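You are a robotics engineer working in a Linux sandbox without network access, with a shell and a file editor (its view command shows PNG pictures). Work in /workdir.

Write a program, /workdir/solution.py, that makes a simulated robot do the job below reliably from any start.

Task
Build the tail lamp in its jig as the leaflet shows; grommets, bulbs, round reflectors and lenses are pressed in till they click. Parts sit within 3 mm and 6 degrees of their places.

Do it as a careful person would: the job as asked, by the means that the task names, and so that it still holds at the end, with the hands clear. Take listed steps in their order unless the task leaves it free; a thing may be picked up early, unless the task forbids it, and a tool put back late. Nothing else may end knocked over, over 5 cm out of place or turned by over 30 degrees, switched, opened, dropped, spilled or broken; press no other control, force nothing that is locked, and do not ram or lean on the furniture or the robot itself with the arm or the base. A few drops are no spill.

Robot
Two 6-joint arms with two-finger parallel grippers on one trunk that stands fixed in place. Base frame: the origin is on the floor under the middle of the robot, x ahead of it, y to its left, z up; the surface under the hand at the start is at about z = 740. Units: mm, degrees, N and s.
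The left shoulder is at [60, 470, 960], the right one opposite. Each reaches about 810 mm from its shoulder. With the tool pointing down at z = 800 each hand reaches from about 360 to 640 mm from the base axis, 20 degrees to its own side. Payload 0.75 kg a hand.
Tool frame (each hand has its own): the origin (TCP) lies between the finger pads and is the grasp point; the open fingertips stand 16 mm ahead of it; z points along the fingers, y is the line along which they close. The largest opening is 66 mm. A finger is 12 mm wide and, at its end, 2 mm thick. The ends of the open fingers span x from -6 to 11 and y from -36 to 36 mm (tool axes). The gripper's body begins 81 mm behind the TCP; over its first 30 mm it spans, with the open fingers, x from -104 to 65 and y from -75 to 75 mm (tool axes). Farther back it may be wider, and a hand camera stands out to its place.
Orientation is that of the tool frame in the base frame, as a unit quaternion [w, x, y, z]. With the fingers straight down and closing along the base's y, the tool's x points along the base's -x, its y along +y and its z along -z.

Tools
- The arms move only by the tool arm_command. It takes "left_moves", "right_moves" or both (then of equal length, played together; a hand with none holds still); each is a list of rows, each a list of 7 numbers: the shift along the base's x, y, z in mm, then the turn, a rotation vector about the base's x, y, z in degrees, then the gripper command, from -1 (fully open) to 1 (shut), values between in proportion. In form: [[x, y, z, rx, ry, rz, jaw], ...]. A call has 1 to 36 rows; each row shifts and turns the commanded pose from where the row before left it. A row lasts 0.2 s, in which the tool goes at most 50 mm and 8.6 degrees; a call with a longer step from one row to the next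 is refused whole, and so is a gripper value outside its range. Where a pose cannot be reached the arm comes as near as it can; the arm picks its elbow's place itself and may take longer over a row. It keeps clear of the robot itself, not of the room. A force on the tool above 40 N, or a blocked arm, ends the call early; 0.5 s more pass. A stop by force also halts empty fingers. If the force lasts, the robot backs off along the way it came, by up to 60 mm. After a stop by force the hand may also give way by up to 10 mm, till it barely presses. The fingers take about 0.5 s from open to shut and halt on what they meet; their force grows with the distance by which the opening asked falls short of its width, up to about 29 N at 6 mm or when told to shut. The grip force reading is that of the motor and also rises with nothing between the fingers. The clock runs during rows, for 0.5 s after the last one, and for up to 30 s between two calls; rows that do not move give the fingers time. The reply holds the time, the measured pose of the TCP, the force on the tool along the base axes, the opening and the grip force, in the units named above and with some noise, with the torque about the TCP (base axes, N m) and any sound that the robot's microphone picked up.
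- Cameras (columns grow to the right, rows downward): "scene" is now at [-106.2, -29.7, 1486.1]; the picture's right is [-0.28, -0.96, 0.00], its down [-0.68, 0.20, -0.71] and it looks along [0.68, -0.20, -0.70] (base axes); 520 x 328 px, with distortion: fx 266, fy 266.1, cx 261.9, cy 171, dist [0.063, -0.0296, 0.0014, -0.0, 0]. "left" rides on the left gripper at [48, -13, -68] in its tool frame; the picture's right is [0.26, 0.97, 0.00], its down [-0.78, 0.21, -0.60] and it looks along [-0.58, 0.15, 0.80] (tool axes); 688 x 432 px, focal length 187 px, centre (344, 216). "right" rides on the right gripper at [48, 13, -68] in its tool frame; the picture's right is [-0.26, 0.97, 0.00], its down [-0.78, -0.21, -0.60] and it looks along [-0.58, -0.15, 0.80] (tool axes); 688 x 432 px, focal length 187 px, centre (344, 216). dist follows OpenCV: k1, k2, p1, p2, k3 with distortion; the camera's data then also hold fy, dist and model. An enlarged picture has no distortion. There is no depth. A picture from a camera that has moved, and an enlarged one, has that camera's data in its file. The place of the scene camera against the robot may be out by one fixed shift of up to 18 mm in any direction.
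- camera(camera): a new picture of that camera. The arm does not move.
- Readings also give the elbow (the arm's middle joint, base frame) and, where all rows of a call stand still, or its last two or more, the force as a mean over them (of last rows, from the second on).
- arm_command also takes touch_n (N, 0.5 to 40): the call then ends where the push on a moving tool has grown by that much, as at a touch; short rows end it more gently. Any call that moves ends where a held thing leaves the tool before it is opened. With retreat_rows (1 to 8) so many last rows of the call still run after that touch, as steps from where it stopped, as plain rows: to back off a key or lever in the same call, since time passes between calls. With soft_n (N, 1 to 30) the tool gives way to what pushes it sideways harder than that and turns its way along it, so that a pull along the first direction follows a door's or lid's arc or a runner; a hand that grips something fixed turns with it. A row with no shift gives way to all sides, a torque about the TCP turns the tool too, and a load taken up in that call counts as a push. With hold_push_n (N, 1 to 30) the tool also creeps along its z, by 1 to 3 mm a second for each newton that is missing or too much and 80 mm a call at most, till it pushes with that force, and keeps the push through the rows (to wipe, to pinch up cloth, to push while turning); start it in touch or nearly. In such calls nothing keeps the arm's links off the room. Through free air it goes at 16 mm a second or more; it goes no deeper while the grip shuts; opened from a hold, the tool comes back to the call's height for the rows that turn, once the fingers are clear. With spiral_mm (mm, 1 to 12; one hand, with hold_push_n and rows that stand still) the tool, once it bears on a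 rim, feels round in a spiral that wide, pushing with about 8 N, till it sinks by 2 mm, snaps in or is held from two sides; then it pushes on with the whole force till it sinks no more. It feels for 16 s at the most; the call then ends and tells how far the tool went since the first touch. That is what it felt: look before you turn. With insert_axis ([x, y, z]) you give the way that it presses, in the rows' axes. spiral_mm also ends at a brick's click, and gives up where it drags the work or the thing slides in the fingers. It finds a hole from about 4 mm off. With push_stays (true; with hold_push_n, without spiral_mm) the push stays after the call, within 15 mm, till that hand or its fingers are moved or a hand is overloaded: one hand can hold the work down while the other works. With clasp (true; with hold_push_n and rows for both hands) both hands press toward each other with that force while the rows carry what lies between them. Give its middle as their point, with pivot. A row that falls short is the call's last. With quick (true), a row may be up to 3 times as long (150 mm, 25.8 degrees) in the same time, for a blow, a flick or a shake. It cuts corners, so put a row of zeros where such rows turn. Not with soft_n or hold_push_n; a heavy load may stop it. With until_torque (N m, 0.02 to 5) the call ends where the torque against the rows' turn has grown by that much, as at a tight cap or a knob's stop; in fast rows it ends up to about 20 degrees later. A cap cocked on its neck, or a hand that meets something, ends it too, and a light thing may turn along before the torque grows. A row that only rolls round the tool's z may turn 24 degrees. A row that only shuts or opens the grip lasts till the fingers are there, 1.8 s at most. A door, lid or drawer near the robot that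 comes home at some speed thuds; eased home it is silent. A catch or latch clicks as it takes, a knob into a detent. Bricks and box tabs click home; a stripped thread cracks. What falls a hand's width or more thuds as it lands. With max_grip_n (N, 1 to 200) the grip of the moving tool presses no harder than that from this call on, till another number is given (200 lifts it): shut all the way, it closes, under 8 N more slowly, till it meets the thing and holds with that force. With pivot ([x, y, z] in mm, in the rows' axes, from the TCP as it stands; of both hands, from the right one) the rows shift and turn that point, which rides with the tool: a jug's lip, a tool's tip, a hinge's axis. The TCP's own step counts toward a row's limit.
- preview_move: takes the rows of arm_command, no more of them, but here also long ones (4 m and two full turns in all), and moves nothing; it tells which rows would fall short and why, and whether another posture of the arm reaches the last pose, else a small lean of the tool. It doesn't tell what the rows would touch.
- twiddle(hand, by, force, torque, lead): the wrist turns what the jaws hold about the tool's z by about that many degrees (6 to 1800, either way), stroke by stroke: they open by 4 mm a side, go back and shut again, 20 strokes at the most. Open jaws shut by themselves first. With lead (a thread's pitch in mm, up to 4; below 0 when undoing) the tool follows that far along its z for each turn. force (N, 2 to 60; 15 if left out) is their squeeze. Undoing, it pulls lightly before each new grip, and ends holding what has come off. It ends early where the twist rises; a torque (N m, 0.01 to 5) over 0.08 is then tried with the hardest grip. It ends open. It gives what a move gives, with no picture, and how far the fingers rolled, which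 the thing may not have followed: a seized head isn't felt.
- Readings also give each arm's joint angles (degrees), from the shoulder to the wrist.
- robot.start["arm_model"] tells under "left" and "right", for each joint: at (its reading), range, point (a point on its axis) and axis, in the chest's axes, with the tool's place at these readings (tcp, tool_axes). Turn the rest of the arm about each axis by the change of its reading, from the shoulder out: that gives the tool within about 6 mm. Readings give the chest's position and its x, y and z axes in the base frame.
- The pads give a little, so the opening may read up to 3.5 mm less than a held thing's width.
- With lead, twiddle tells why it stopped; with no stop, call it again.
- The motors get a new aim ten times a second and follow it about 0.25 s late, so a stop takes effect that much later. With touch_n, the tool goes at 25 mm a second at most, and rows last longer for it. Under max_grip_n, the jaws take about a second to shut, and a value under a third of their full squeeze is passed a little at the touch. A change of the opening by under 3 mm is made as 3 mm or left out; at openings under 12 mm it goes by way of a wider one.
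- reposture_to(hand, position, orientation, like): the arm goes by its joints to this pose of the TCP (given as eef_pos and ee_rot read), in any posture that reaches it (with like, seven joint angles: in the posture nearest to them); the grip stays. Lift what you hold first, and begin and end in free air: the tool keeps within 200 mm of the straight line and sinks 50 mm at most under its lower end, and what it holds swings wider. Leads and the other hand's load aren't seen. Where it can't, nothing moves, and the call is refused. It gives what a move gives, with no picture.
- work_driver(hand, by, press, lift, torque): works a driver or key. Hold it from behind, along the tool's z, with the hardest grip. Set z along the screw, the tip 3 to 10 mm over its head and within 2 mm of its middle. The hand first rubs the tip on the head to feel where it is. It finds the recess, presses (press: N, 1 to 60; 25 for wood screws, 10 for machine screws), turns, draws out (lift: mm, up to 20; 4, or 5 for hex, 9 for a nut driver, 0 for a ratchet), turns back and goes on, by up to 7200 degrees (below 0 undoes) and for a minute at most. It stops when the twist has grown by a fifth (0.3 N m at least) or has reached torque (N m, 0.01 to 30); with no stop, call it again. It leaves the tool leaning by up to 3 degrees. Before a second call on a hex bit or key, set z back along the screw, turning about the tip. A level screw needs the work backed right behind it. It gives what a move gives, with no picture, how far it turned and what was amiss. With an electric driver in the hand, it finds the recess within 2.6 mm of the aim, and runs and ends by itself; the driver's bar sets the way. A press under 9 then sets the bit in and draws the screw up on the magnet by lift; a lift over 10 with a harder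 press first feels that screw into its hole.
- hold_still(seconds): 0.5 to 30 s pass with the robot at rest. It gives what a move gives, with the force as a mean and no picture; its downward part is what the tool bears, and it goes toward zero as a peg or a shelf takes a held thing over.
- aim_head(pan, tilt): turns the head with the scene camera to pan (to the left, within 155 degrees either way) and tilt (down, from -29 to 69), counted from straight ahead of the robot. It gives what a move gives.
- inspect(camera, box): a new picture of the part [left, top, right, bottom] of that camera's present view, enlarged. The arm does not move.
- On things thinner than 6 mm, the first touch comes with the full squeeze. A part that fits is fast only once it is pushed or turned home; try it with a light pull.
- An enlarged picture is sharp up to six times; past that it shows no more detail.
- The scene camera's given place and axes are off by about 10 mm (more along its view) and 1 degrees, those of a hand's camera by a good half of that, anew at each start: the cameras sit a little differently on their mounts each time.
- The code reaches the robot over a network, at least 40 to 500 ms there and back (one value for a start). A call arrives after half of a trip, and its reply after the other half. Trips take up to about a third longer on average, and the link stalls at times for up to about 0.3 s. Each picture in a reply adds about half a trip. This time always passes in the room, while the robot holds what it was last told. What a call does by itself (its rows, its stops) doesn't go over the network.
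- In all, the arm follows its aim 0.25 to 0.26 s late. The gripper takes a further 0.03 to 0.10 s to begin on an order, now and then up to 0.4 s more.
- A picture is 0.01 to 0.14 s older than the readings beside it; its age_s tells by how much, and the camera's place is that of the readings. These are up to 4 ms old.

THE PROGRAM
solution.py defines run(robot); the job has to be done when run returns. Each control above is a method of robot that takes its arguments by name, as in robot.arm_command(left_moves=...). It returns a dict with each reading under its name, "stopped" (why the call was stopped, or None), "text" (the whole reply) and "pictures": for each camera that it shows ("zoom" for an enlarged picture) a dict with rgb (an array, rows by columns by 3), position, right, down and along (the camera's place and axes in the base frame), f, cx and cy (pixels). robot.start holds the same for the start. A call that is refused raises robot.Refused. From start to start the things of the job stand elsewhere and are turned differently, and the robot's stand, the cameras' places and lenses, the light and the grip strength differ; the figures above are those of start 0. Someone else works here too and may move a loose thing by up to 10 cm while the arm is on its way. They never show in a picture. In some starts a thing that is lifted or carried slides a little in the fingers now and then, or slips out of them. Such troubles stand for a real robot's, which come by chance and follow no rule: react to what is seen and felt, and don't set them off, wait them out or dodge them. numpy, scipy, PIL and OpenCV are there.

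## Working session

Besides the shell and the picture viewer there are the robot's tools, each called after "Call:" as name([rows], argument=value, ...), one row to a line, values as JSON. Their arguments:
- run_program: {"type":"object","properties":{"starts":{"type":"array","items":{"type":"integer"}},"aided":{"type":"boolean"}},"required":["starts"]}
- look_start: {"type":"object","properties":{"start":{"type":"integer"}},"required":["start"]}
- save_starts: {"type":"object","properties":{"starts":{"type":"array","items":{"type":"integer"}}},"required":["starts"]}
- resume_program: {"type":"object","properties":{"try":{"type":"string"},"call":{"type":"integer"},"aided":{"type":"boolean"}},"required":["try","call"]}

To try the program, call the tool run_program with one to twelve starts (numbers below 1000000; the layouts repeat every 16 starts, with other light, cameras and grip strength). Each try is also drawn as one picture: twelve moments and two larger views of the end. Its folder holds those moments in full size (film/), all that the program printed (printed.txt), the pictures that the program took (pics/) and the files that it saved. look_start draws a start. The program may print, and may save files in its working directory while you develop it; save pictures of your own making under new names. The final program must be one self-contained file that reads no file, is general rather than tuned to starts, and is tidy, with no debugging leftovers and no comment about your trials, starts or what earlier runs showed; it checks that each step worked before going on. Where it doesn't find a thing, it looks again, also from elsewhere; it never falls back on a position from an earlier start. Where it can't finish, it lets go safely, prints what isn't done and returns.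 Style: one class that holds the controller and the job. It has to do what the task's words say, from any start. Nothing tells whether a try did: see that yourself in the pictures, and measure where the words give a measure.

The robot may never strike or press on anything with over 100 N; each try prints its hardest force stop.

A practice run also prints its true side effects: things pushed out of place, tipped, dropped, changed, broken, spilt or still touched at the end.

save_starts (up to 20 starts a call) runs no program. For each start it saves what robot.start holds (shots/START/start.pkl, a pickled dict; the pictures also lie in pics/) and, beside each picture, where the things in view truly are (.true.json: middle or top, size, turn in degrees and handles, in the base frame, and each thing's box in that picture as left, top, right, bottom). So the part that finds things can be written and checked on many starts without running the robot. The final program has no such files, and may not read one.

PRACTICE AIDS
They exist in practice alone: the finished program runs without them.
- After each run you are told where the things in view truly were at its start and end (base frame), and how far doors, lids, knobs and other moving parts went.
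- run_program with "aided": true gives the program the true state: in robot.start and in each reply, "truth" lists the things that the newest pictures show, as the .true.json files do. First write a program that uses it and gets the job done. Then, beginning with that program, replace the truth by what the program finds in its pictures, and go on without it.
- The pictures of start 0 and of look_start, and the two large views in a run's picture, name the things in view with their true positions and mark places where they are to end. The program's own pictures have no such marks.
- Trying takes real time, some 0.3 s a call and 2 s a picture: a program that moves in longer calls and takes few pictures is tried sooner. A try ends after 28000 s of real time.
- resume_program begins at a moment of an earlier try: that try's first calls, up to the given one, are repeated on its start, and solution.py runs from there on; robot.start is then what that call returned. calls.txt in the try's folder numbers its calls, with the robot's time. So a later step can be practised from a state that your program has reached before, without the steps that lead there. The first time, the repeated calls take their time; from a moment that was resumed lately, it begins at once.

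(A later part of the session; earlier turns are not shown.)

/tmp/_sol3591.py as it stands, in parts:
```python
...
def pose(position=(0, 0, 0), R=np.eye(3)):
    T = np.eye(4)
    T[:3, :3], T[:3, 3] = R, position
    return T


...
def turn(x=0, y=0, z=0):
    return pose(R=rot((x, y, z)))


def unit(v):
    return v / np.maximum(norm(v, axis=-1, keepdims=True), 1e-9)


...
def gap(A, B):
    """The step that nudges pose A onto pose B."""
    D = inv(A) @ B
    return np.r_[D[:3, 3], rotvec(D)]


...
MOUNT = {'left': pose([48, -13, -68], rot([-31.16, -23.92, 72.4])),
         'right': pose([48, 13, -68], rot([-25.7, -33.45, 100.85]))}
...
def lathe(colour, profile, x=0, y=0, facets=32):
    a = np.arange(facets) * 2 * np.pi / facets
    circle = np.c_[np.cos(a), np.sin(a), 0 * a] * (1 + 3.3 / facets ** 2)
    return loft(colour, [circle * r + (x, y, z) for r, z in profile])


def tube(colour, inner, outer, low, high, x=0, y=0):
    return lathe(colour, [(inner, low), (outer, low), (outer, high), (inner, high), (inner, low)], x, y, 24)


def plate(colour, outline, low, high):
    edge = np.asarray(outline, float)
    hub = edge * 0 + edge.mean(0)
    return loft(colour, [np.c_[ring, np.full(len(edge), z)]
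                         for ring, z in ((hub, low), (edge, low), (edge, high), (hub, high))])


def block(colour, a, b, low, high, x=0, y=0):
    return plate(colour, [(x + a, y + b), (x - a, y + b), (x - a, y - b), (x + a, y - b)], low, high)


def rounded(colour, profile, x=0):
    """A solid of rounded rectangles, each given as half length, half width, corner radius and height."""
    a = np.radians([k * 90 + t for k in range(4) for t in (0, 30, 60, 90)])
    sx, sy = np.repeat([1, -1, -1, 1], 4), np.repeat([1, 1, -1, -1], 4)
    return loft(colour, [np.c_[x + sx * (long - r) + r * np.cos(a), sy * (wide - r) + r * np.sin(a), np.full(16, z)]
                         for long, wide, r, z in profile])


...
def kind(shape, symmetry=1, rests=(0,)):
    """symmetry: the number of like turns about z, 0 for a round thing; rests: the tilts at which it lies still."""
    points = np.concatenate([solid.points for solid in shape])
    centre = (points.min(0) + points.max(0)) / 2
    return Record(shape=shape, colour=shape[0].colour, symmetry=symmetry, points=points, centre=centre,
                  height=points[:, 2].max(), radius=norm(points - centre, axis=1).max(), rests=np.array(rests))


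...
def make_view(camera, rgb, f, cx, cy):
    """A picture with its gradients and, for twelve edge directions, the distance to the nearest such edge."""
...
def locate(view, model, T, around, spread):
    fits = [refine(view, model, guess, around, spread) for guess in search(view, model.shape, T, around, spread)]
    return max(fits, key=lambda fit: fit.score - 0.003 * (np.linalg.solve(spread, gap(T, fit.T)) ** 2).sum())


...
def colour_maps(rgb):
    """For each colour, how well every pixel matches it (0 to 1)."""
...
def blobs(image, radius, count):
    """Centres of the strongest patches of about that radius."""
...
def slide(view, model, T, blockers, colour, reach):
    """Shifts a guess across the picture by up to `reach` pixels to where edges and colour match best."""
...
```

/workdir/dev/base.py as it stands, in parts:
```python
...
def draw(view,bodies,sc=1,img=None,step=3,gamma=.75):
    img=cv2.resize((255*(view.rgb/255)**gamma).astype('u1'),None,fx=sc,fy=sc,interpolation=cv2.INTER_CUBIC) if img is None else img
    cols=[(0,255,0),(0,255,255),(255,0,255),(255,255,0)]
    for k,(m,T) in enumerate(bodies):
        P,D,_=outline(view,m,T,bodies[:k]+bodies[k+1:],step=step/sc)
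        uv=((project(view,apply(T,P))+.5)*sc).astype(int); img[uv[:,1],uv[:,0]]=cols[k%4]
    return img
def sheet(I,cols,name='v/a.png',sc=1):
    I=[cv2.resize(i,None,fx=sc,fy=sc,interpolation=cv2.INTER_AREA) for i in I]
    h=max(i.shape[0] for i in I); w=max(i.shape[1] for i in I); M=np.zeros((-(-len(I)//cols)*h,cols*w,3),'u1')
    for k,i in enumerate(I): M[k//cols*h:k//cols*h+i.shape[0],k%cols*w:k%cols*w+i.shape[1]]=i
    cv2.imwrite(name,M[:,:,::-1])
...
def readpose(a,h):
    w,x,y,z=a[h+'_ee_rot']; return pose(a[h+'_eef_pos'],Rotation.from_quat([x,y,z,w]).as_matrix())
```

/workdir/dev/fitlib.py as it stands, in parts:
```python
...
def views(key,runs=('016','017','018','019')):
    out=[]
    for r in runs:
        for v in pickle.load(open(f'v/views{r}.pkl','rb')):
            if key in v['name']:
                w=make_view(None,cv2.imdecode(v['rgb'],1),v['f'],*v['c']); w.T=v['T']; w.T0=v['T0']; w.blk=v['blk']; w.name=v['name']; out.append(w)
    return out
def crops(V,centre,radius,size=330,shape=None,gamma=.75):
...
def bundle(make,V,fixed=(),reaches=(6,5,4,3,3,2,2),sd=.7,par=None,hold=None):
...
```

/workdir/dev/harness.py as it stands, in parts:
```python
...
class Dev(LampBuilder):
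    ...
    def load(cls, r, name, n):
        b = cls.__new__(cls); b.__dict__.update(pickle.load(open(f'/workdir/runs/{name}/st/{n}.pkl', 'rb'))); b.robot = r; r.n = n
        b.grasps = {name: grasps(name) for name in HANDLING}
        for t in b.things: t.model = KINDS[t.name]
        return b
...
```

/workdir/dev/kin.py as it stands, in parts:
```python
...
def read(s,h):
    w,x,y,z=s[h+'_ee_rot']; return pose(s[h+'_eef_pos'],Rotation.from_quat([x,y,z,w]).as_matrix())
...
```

View /workdir/v/a.png

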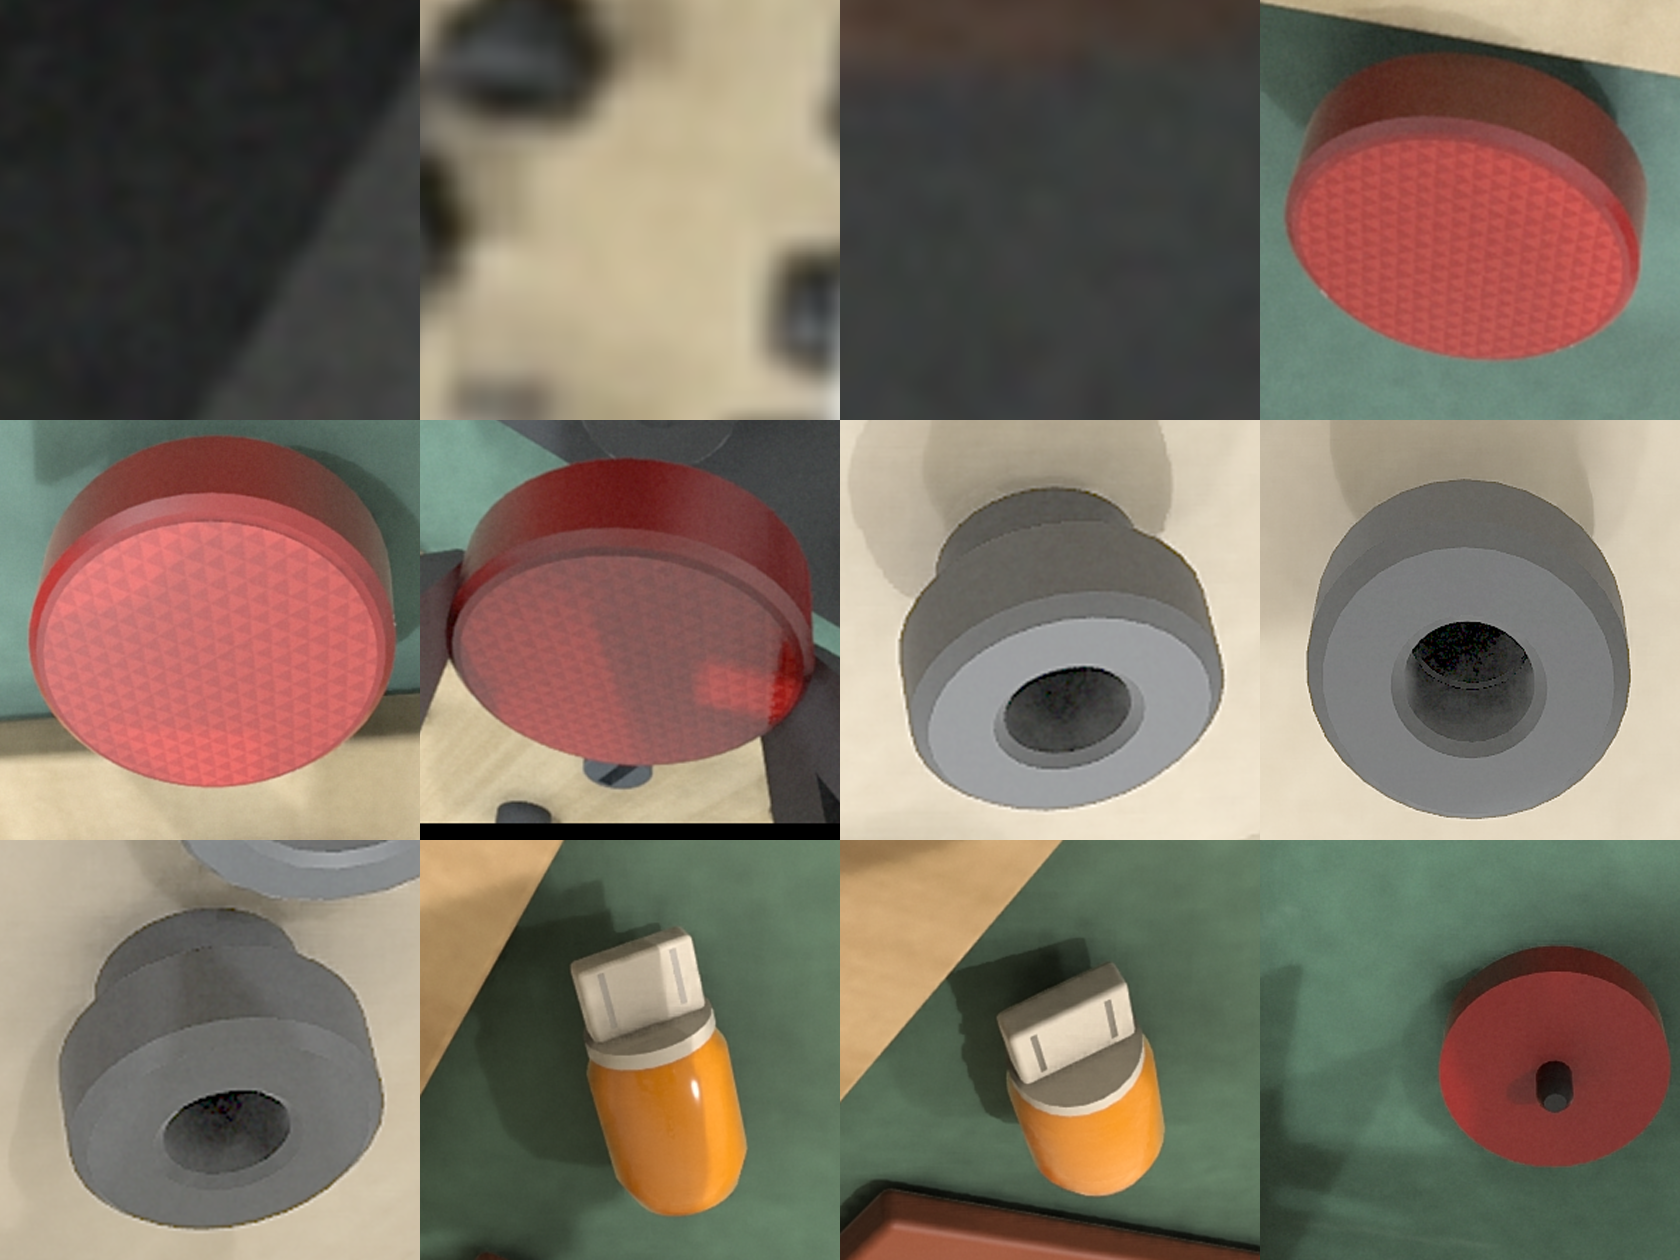

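```bash
cd /workdir && cat > dev/t13.py <<'EOF'
exec(open('dev/fitlib.py').read())
def bulb(a=7.9,b=2.3,c=.8,zw=12,rb=9,zb=15,z1=18,R=10,z2=35,r3=7,z3=40,r4=3,H=42): return [lathe('amber',[(0,zb),(rb,zb),(R,z1),(R,z2),(r3,z3),(r4,H),(0,H)]),tube(None,0,rb,zw,zb),rounded(None,[(0,0,0,0),(a-c,b-c,0.1,0),(a,b,c,c),(a,b,c,zw)])]
def refl(rp=2.85,r0=1.7,c=2.5,zp=8,R=19,zc=16.5,rt=17.7,H=18): return [lathe('red',[(0,zp),(R,zp),(R,zc),(rt,H),(0,H)],facets=40),lathe('dark',[(0,0),(r0,0),(rp,c),(rp,zp),(0,zp)],facets=16)]
def grom(r0=6,z0=1.4,rn=7.5,zf=7,R=11,zc=14.7,rt=9.7,H=16,rb=5,ri=4.2,zi=15): return [lathe('dark',[(ri,0),(r0,0),(rn,z0),(rn,zf),(R,zf),(R,zc),(rt,H),(rb,H),(ri,zi),(ri,0)])]
def collar(rs=4.2,c=1,zf=14.2,rf=8.85,zg=16,rh=6.5,zc=23,rt=5.8,H=24,rb=3): return [lathe('brass',[(rb,0),(rs-c,0),(rs,c),(rs,zf),(rf,zf),(rf,zg),(rh,zg),(rh,zc),(rt,H),(rb,H),(rb,0)])]
def lens(half=29,w=28,r=2,c=2,d=2,H=36): return [rounded('amber',[(0,0,0,0),(half,w,r,0)]+[(half-c+c*np.cos(a),w-c+c*np.cos(a),r,H-d+d*np.sin(a)) for a in np.linspace(0,np.pi/2,4)]+[(0,0,0,H)])]
def rlens(half=58,w=28,r=2,c=2,d=2,H=36): return lens(half,w,r,c,d,H)
def old(st,tag,model,Rs,hc):
    V=[]
    for p in pickle.load(open(f'runs/009_start{st}/log.pkl','rb')):
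        if p['tag']!=tag: continue
        v=make_view(None,p['rgb'],p['f'],p['cx'],p['cy']); h=p['cam']; C=readpose(p['state'],h)@MOUNT[h]; col=colour_maps(v.rgb)[model.colour]; v.blk=[]
        d=norm(C[:3,3]-p['P']); px=blobs(col,.6*model.radius*v.f/d,1)
        if not px: continue
        at=unit(np.r_[(px[0]-v.centre)/v.f,1])*d; G=[]
        for R in Rs:
          for k in (.93,1,1.07):
            T=pose(at*k,C[:3,:3].T)@R@pose(-model.shape[0].centre); G.append(slide(v,model,T,[],col,20))
        F=[locate(v,model,T,lambda _:[],np.diag([3,3,3,5,5,5.])) for _,T in sorted(G,key=lambda g:-g[0])[:6]]; f=max(F,key=lambda f:f.score); print(tag,'%.2f'%f.score,end=' ')
        if f.score>.4: v.T=v.T0=f.T; V.append(v)
    return V
I=[]
def go(make,V,fixed,c,r,pick):
    par=bundle(make,V,fixed); I.extend(crops([V[k] for k in pick],[0,0,c],r,330,make(**par),gamma=.6)); print([gap(v.T0,v.T).round(1).tolist() for v in V if hasattr(v,'name')][:5])
V=views('whitebulb')[:4]
for v in V: v.T=v.T0
go(bulb,old(3,'bulbL',kind(bulb(),2),[turn(z=a)@turn(x=90)@turn(z=s) for a in range(0,360,12) for s in (-20,0,20)],21)+old(0,'bulb',kind(bulb(),2),[turn(z=a) for a in range(0,180,15)],21)+V,['R'],21,25,[0,1,3,-3,-2])
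V=views('reflector')[:4]
for v in V: v.T[:3,3]*=.95
go(refl,old(3,'reflU',kind(refl(),0),[turn(x=180)],9)+old(0,'refl',kind(refl(),0),[turn(z=a)@turn(x=25) for a in range(0,360,20)],9)+V,['R'],11,24,[0,1,-4,-3,-2])
go(grom,[v for v in views('grommet') if float(v.name.split()[1])>.6 and v.name[:4] not in('0122','0135')],['R'],8,15,[0,1,-1])
go(collar,old(0,'collarL',kind(collar(),0),[turn(z=a)@turn(x=107) for a in range(0,360,15)],9)+views('collar'),['H'],12,16,[0,-6,-4])
go(lens,views('amberlens'),['w'],18,50,[0,2]); go(rlens,views('redlens'),['w'],18,70,[0,2])
sheet(I,5)
EOF
python3 dev/t13.py
```

```text
bulbL 0.54 bulbL 0.57 bulbL 0.57 bulbL 0.59 bulbL 0.57 bulbL 0.58 bulb 0.53 bulb 0.41 a=8.00(0.07) b=2.02(0.05) c=0.02(0.05) zw=11.37(0.15) rb=8.89(0.07) zb=13.93(0.15) z1=17.65(0.42) z2=34.86(0.39) r3=7.96(0.13) z3=39.88(0.36) r4=3.00(0.70) H=42.00(0.70) | good 0.85 rms 0.26
[[4.8, -1.6, -4.2, -0.3, 2.9, 3.3], [-0.2, 1.4, -1.9, 0.7, 0.5, -0.8], [0.5, 1.3, -2.6, -2.0, -0.3, -2.5], [-0.0, -0.8, -1.2, -0.8, 0.2, -2.2]]
reflU 0.29 reflU 0.88 reflU 0.86 reflU 0.86 reflU 0.86 reflU 0.85 refl 0.36 refl 0.31 refl 0.60 refl 0.33 refl 0.30 refl 0.31 rp=2.88(0.09) r0=1.73(0.15) c=2.55(0.50) zp=7.95(0.16) zc=16.84(0.17) rt=17.99(0.04) H=17.91(0.17) | good 0.94 rms 0.21
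[[-0.9, 3.1, -0.9, 2.6, -1.1, 1.3], [0.4, -2.1, 3.3, 0.3, 0.1, -0.0], [1.3, 3.2, 3.9, 0.0, -0.6, 4.9], [0.5, 3.3, 3.3, 0.4, -0.1, 0.4]]
r0=6.00(0.70) z0=0.86(0.40) rn=7.61(0.21) zf=7.92(0.29) zc=14.54(0.29) rt=9.79(0.03) H=15.79(0.29) rb=5.27(0.03) ri=4.43(0.03) zi=14.98(0.29) | good 0.85 rms 0.17
[[-0.9, 1.1, -1.8, -0.3, 0.2, 8.9], [0.7, -0.4, 1.2, 0.1, 0.3, 2.2], [0.4, 0.7, -1.3, -2.0, -0.5, -2.6], [1.9, -0.8, -1.2, -0.1, -0.3, 0.3], [-0.4, 0.4, 0.9, 0.2, -0.1, 10.2]]
collarL 0.20 collarL 0.16 collarL 0.43 collarL 0.74 rs=4.25(0.08) c=1.10(0.11) zf=14.01(0.12) rf=9.00(0.12) zg=15.90(0.11) rh=6.50(0.08) zc=23.16(0.24) rt=6.05(0.09) rb=2.97(0.08) | good 0.85 rms 0.30
[[-0.6, -2.4, -2.2, -0.2, -0.0, 0.6], [1.5, 2.2, 0.7, -0.1, 0.7, -2.9], [-0.7, -1.0, 2.5, -0.4, 0.7, 6.9], [-1.0, -0.8, 1.7, -0.4, 0.5, 6.2], [1.6, 1.1, 1.5, 4.1, -6.4, 6.0]]
half=29.31(0.14) r=1.94(0.35) c=1.71(0.63) d=2.67(0.49) H=35.96(0.55) | good 0.93 rms 0.24
[[1.7, -0.0, -2.9, -0.5, 1.7, 0.0], [0.2, 0.1, -1.0, -0.4, -1.5, -0.3], [1.2, -0.1, 0.9, -0.8, -1.5, -0.0], [0.4, -0.7, -0.9, -1.8, 0.6, -0.3], [1.9, 0.2, -0.2, 0.3, -2.4, -0.6]]
half=58.18(0.43) r=1.95(0.57) c=1.95(0.64) d=2.10(0.61) H=36.02(0.65) | good 0.92 rms 0.29
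[[2.2, 1.8, -1.2, -1.7, -0.4, 0.6], [-3.6, -1.9, -2.3, -1.0, -0.7, -0.4], [2.6, -0.6, 1.1, 1.7, 0.1, 0.0], [1.1, -0.0, -1.4, -1.6, 0.4, -0.4], [-2.2, -1.6, -1.7, -4.7, 4.7, -0.9]]
```

View /workdir/v/a.png

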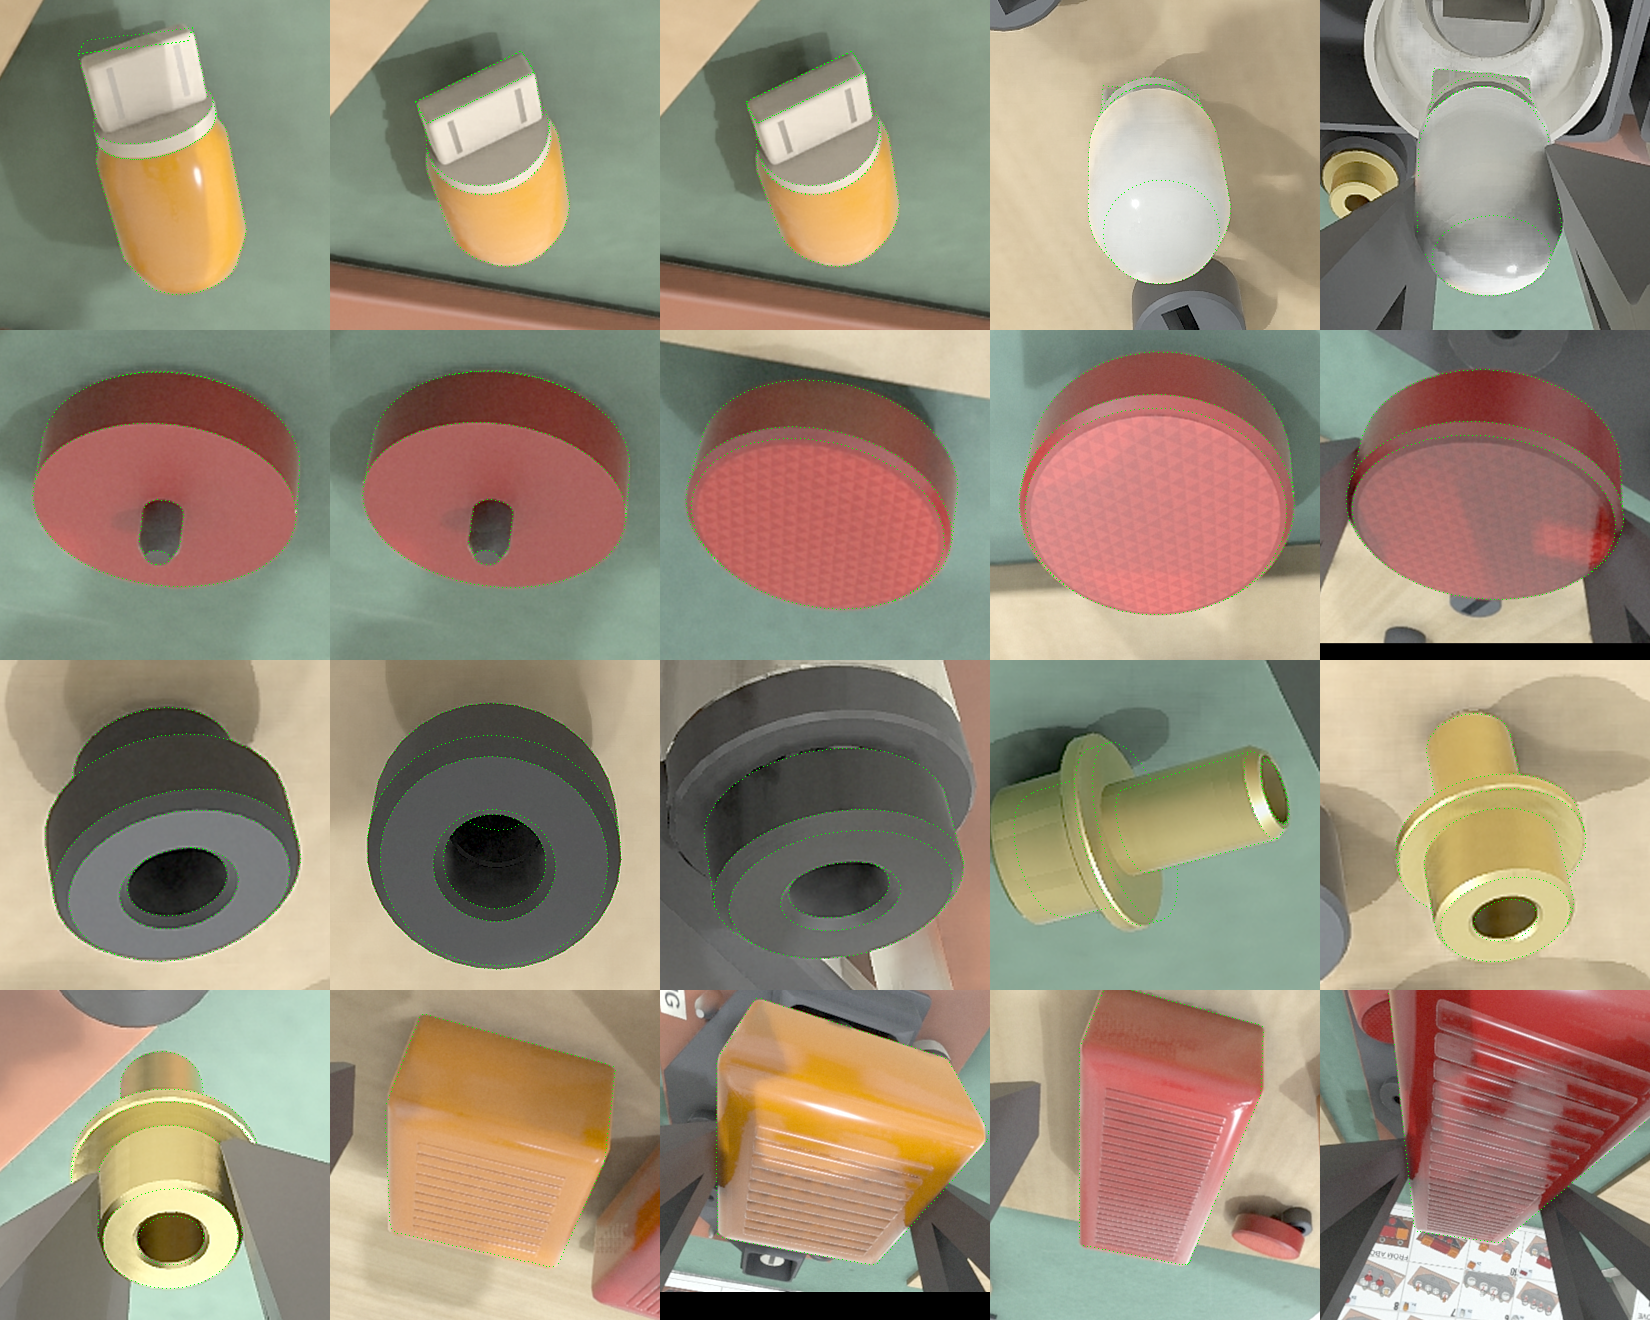

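```bash
cd /workdir && cat > dev/t14.py <<'EOF'
exec(open('dev/fitlib.py').read())
def housing(px=124,py=34,pz=4,p0=0,ey=48,ex=92,eri=7.65,ero=14,e0=1,e1=5.3,ert=13.3,e2=6,erc=8.3,e3=5.3,bx=30,by=-58,bri=3,bro=12,b1=12.2,sx=27,pr=14.1,pz2=14,sr=11,s1=21,srt=10,s2=22,sa=8,sb=2.45,wi=6,w=28.05,hl=29.05,hm=58.05,sh=23,li=3.3,l1=28,lt=4.25,H=30,ri=5.8,ro=3,rl=1.6):
    solids = [plate('dark', [(px, py), (-px, py), (-px, -30), (-58, -82), (58, -82), (px, -30)], p0, pz)]
    solids += [lathe('dark',[(eri,e0),(ero,e0),(ero,e1),(ert,e2),(erc,e2),(eri,e3),(eri,e0)], x, ey,24) for x in (-ex, 0, ex)]
    solids += [tube('dark', bri, bro, pz, b1, x, by) for x in (-bx, bx)]
    for x in (-ex, -sx, sx, ex):
        solids += [tube('dark', 0, pr, pz, pz2, x), lathe(None,[(0,pz2),(sr,pz2),(sr,s1),(srt,s2),(0,s2)], x,0,24), block(None, sa, sb, s2, s2+.01, x)]
    wall = (wi, ri, pz), (0, ro, pz), (0, ro, sh), (li, rl, sh), (li, rl, l1), (lt, rl, H), (wi, ri, H), (wi, ri, pz)
    return solids + [rounded('dark', [(half - inset, w - inset, r, z) for inset, r, z in wall], x) for x, half in ((-ex, hl), (0, hm), (ex, hl))]
V=[v for v in views('housing') if float(v.name.split()[1])>.5]; print([v.name[:4] for v in V]); V=[v for v in V if v.name[:4] in ('0039','0048','0055','0072','0085','0107','0118','0139','0154','0166','0192','0208','0219','0235','0248','0254','0310')]
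par=bundle(housing,V,['ex','H'],reaches=(6,4,3,2,2))
sheet([draw(v,[(housing(**par),v.T)]+list(v.blk),step=5,gamma=.55) for v in V if v.name[:4] in ('0085','0192','0248','0154')],2,sc=1.2)
EOF
python3 dev/t14.py
```

```text
['0017', '0021', '0039', '0048', '0050', '0055', '0068', '0072', '0085', '0088', '0103', '0107', '0118', '0122', '0135', '0139', '0154', '0156', '0166', '0169', '0177', '0181', '0192', '0196', '0204', '0208', '0219', '0221', '0231', '0235', '0248', '0254', '0294', '0298', '0310', '0314', '0325', '0329', '0342', '0345', '0356', '0360']
px=123.69(0.13) py=33.68(0.08) pz=4.03(0.08) p0=0.16(0.18) ey=47.99(0.06) eri=7.69(0.06) ero=13.95(0.05) e0=0.42(0.14) e1=5.41(0.24) ert=13.51(0.05) e2=6.05(0.12) erc=8.69(0.06) e3=4.93(0.17) bx=30.14(0.11) by=-58.34(0.13) bri=2.98(0.17) bro=12.03(0.09) b1=12.32(0.19) sx=27.01(0.03) pr=14.02(0.03) pz2=13.99(0.10) sr=11.02(0.02) s1=21.22(0.07) srt=10.22(0.04) s2=22.06(0.06) sa=8.18(0.06) sb=2.69(0.03) wi=5.87(0.02) w=28.03(0.02) hl=29.02(0.04) hm=58.05(0.04) sh=22.98(0.05) li=3.28(0.03) l1=28.06(0.11) lt=4.31(0.02) ri=5.66(0.14) ro=2.95(0.14) rl=1.00(0.26) | good 0.88 rms 0.24
```

View /workdir/v/a.png

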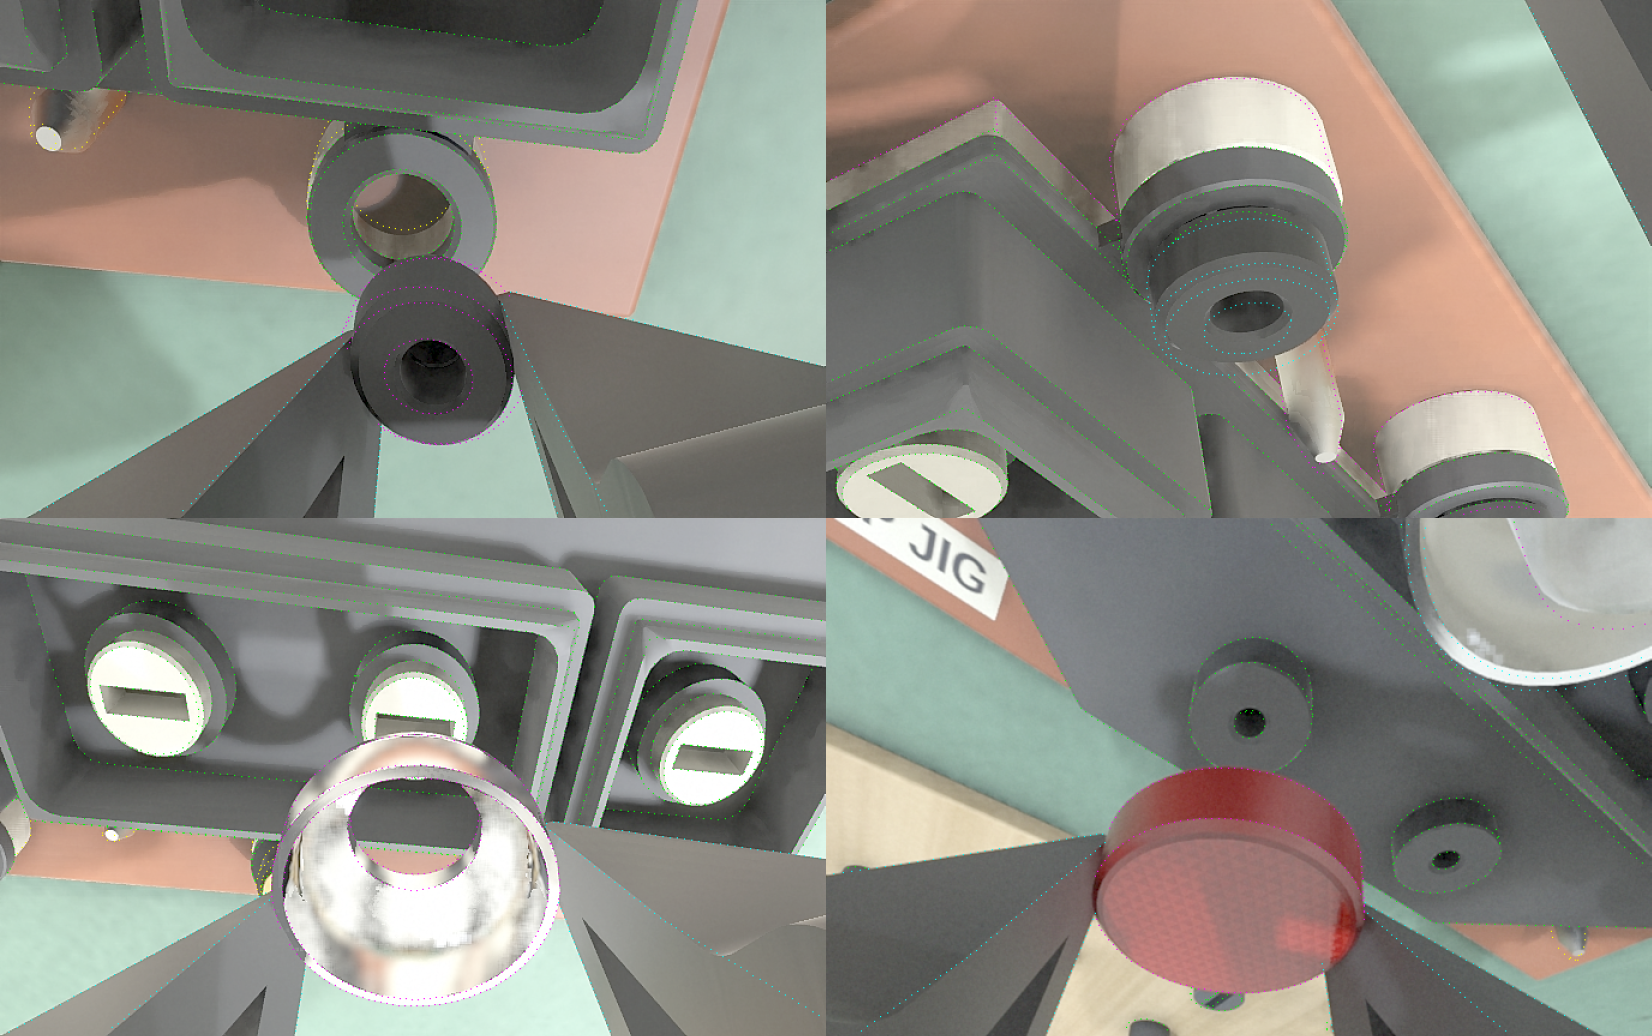

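```bash
cd /workdir && wc -l src/*.py dev/*.py && cat mk.sh lg.sh
```

```text
   130 src/a_geo.py
   205 src/b_shapes.py
   269 src/c_vis.py
   367 src/d_class.py
   108 src/e_move.py
    95 src/f_plan.py
   128 src/g_job.py
    31 dev/base.py
    13 dev/c1.py
    18 dev/c10.py
    20 dev/c2.py
    16 dev/c3.py
    25 dev/c4.py
    13 dev/c5.py
    16 dev/c6.py
    31 dev/c7.py
    29 dev/c8.py
    26 dev/c9.py
    13 dev/e1.py
    24 dev/e2.py
    16 dev/e3.py
    22 dev/e4.py
    18 dev/e5.py
    13 dev/ed.py
    40 dev/fitlib.py
    66 dev/harness.py
    65 dev/kin.py
    70 dev/lib.py
    22 dev/replay.py
     5 dev/t1.py
    40 dev/t10.py
     6 dev/t11.py
     6 dev/t12.py
    34 dev/t13.py
    12 dev/t14.py
    14 dev/t2.py
    22 dev/t3.py
    17 dev/t4.py
    16 dev/t5.py
    16 dev/t6.py
     7 dev/t7.py
    14 dev/t8.py
    11 dev/t9.py
   192 dev/vis.py
    17 dev/x1.py
     7 dev/x2.py
    27 dev/x3.py
     4 dev/x4.py
  2376 total
#!/bin/bash
cd /workdir; if [ -n "$1" ]; then cat src/*.py dev/harness.py "$@" > solution.py; else cat src/*.py > solution.py; fi; python3 -m py_compile solution.py; wc -l solution.py
#!/bin/bash
# compact log
sed -E 's/ sd \[.*//; s/ +/ /g; s/\[ /[/g; s/ \]/]/g' /workdir/runs/$1*/dbg.txt | cut -c1-${2:-150}
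```

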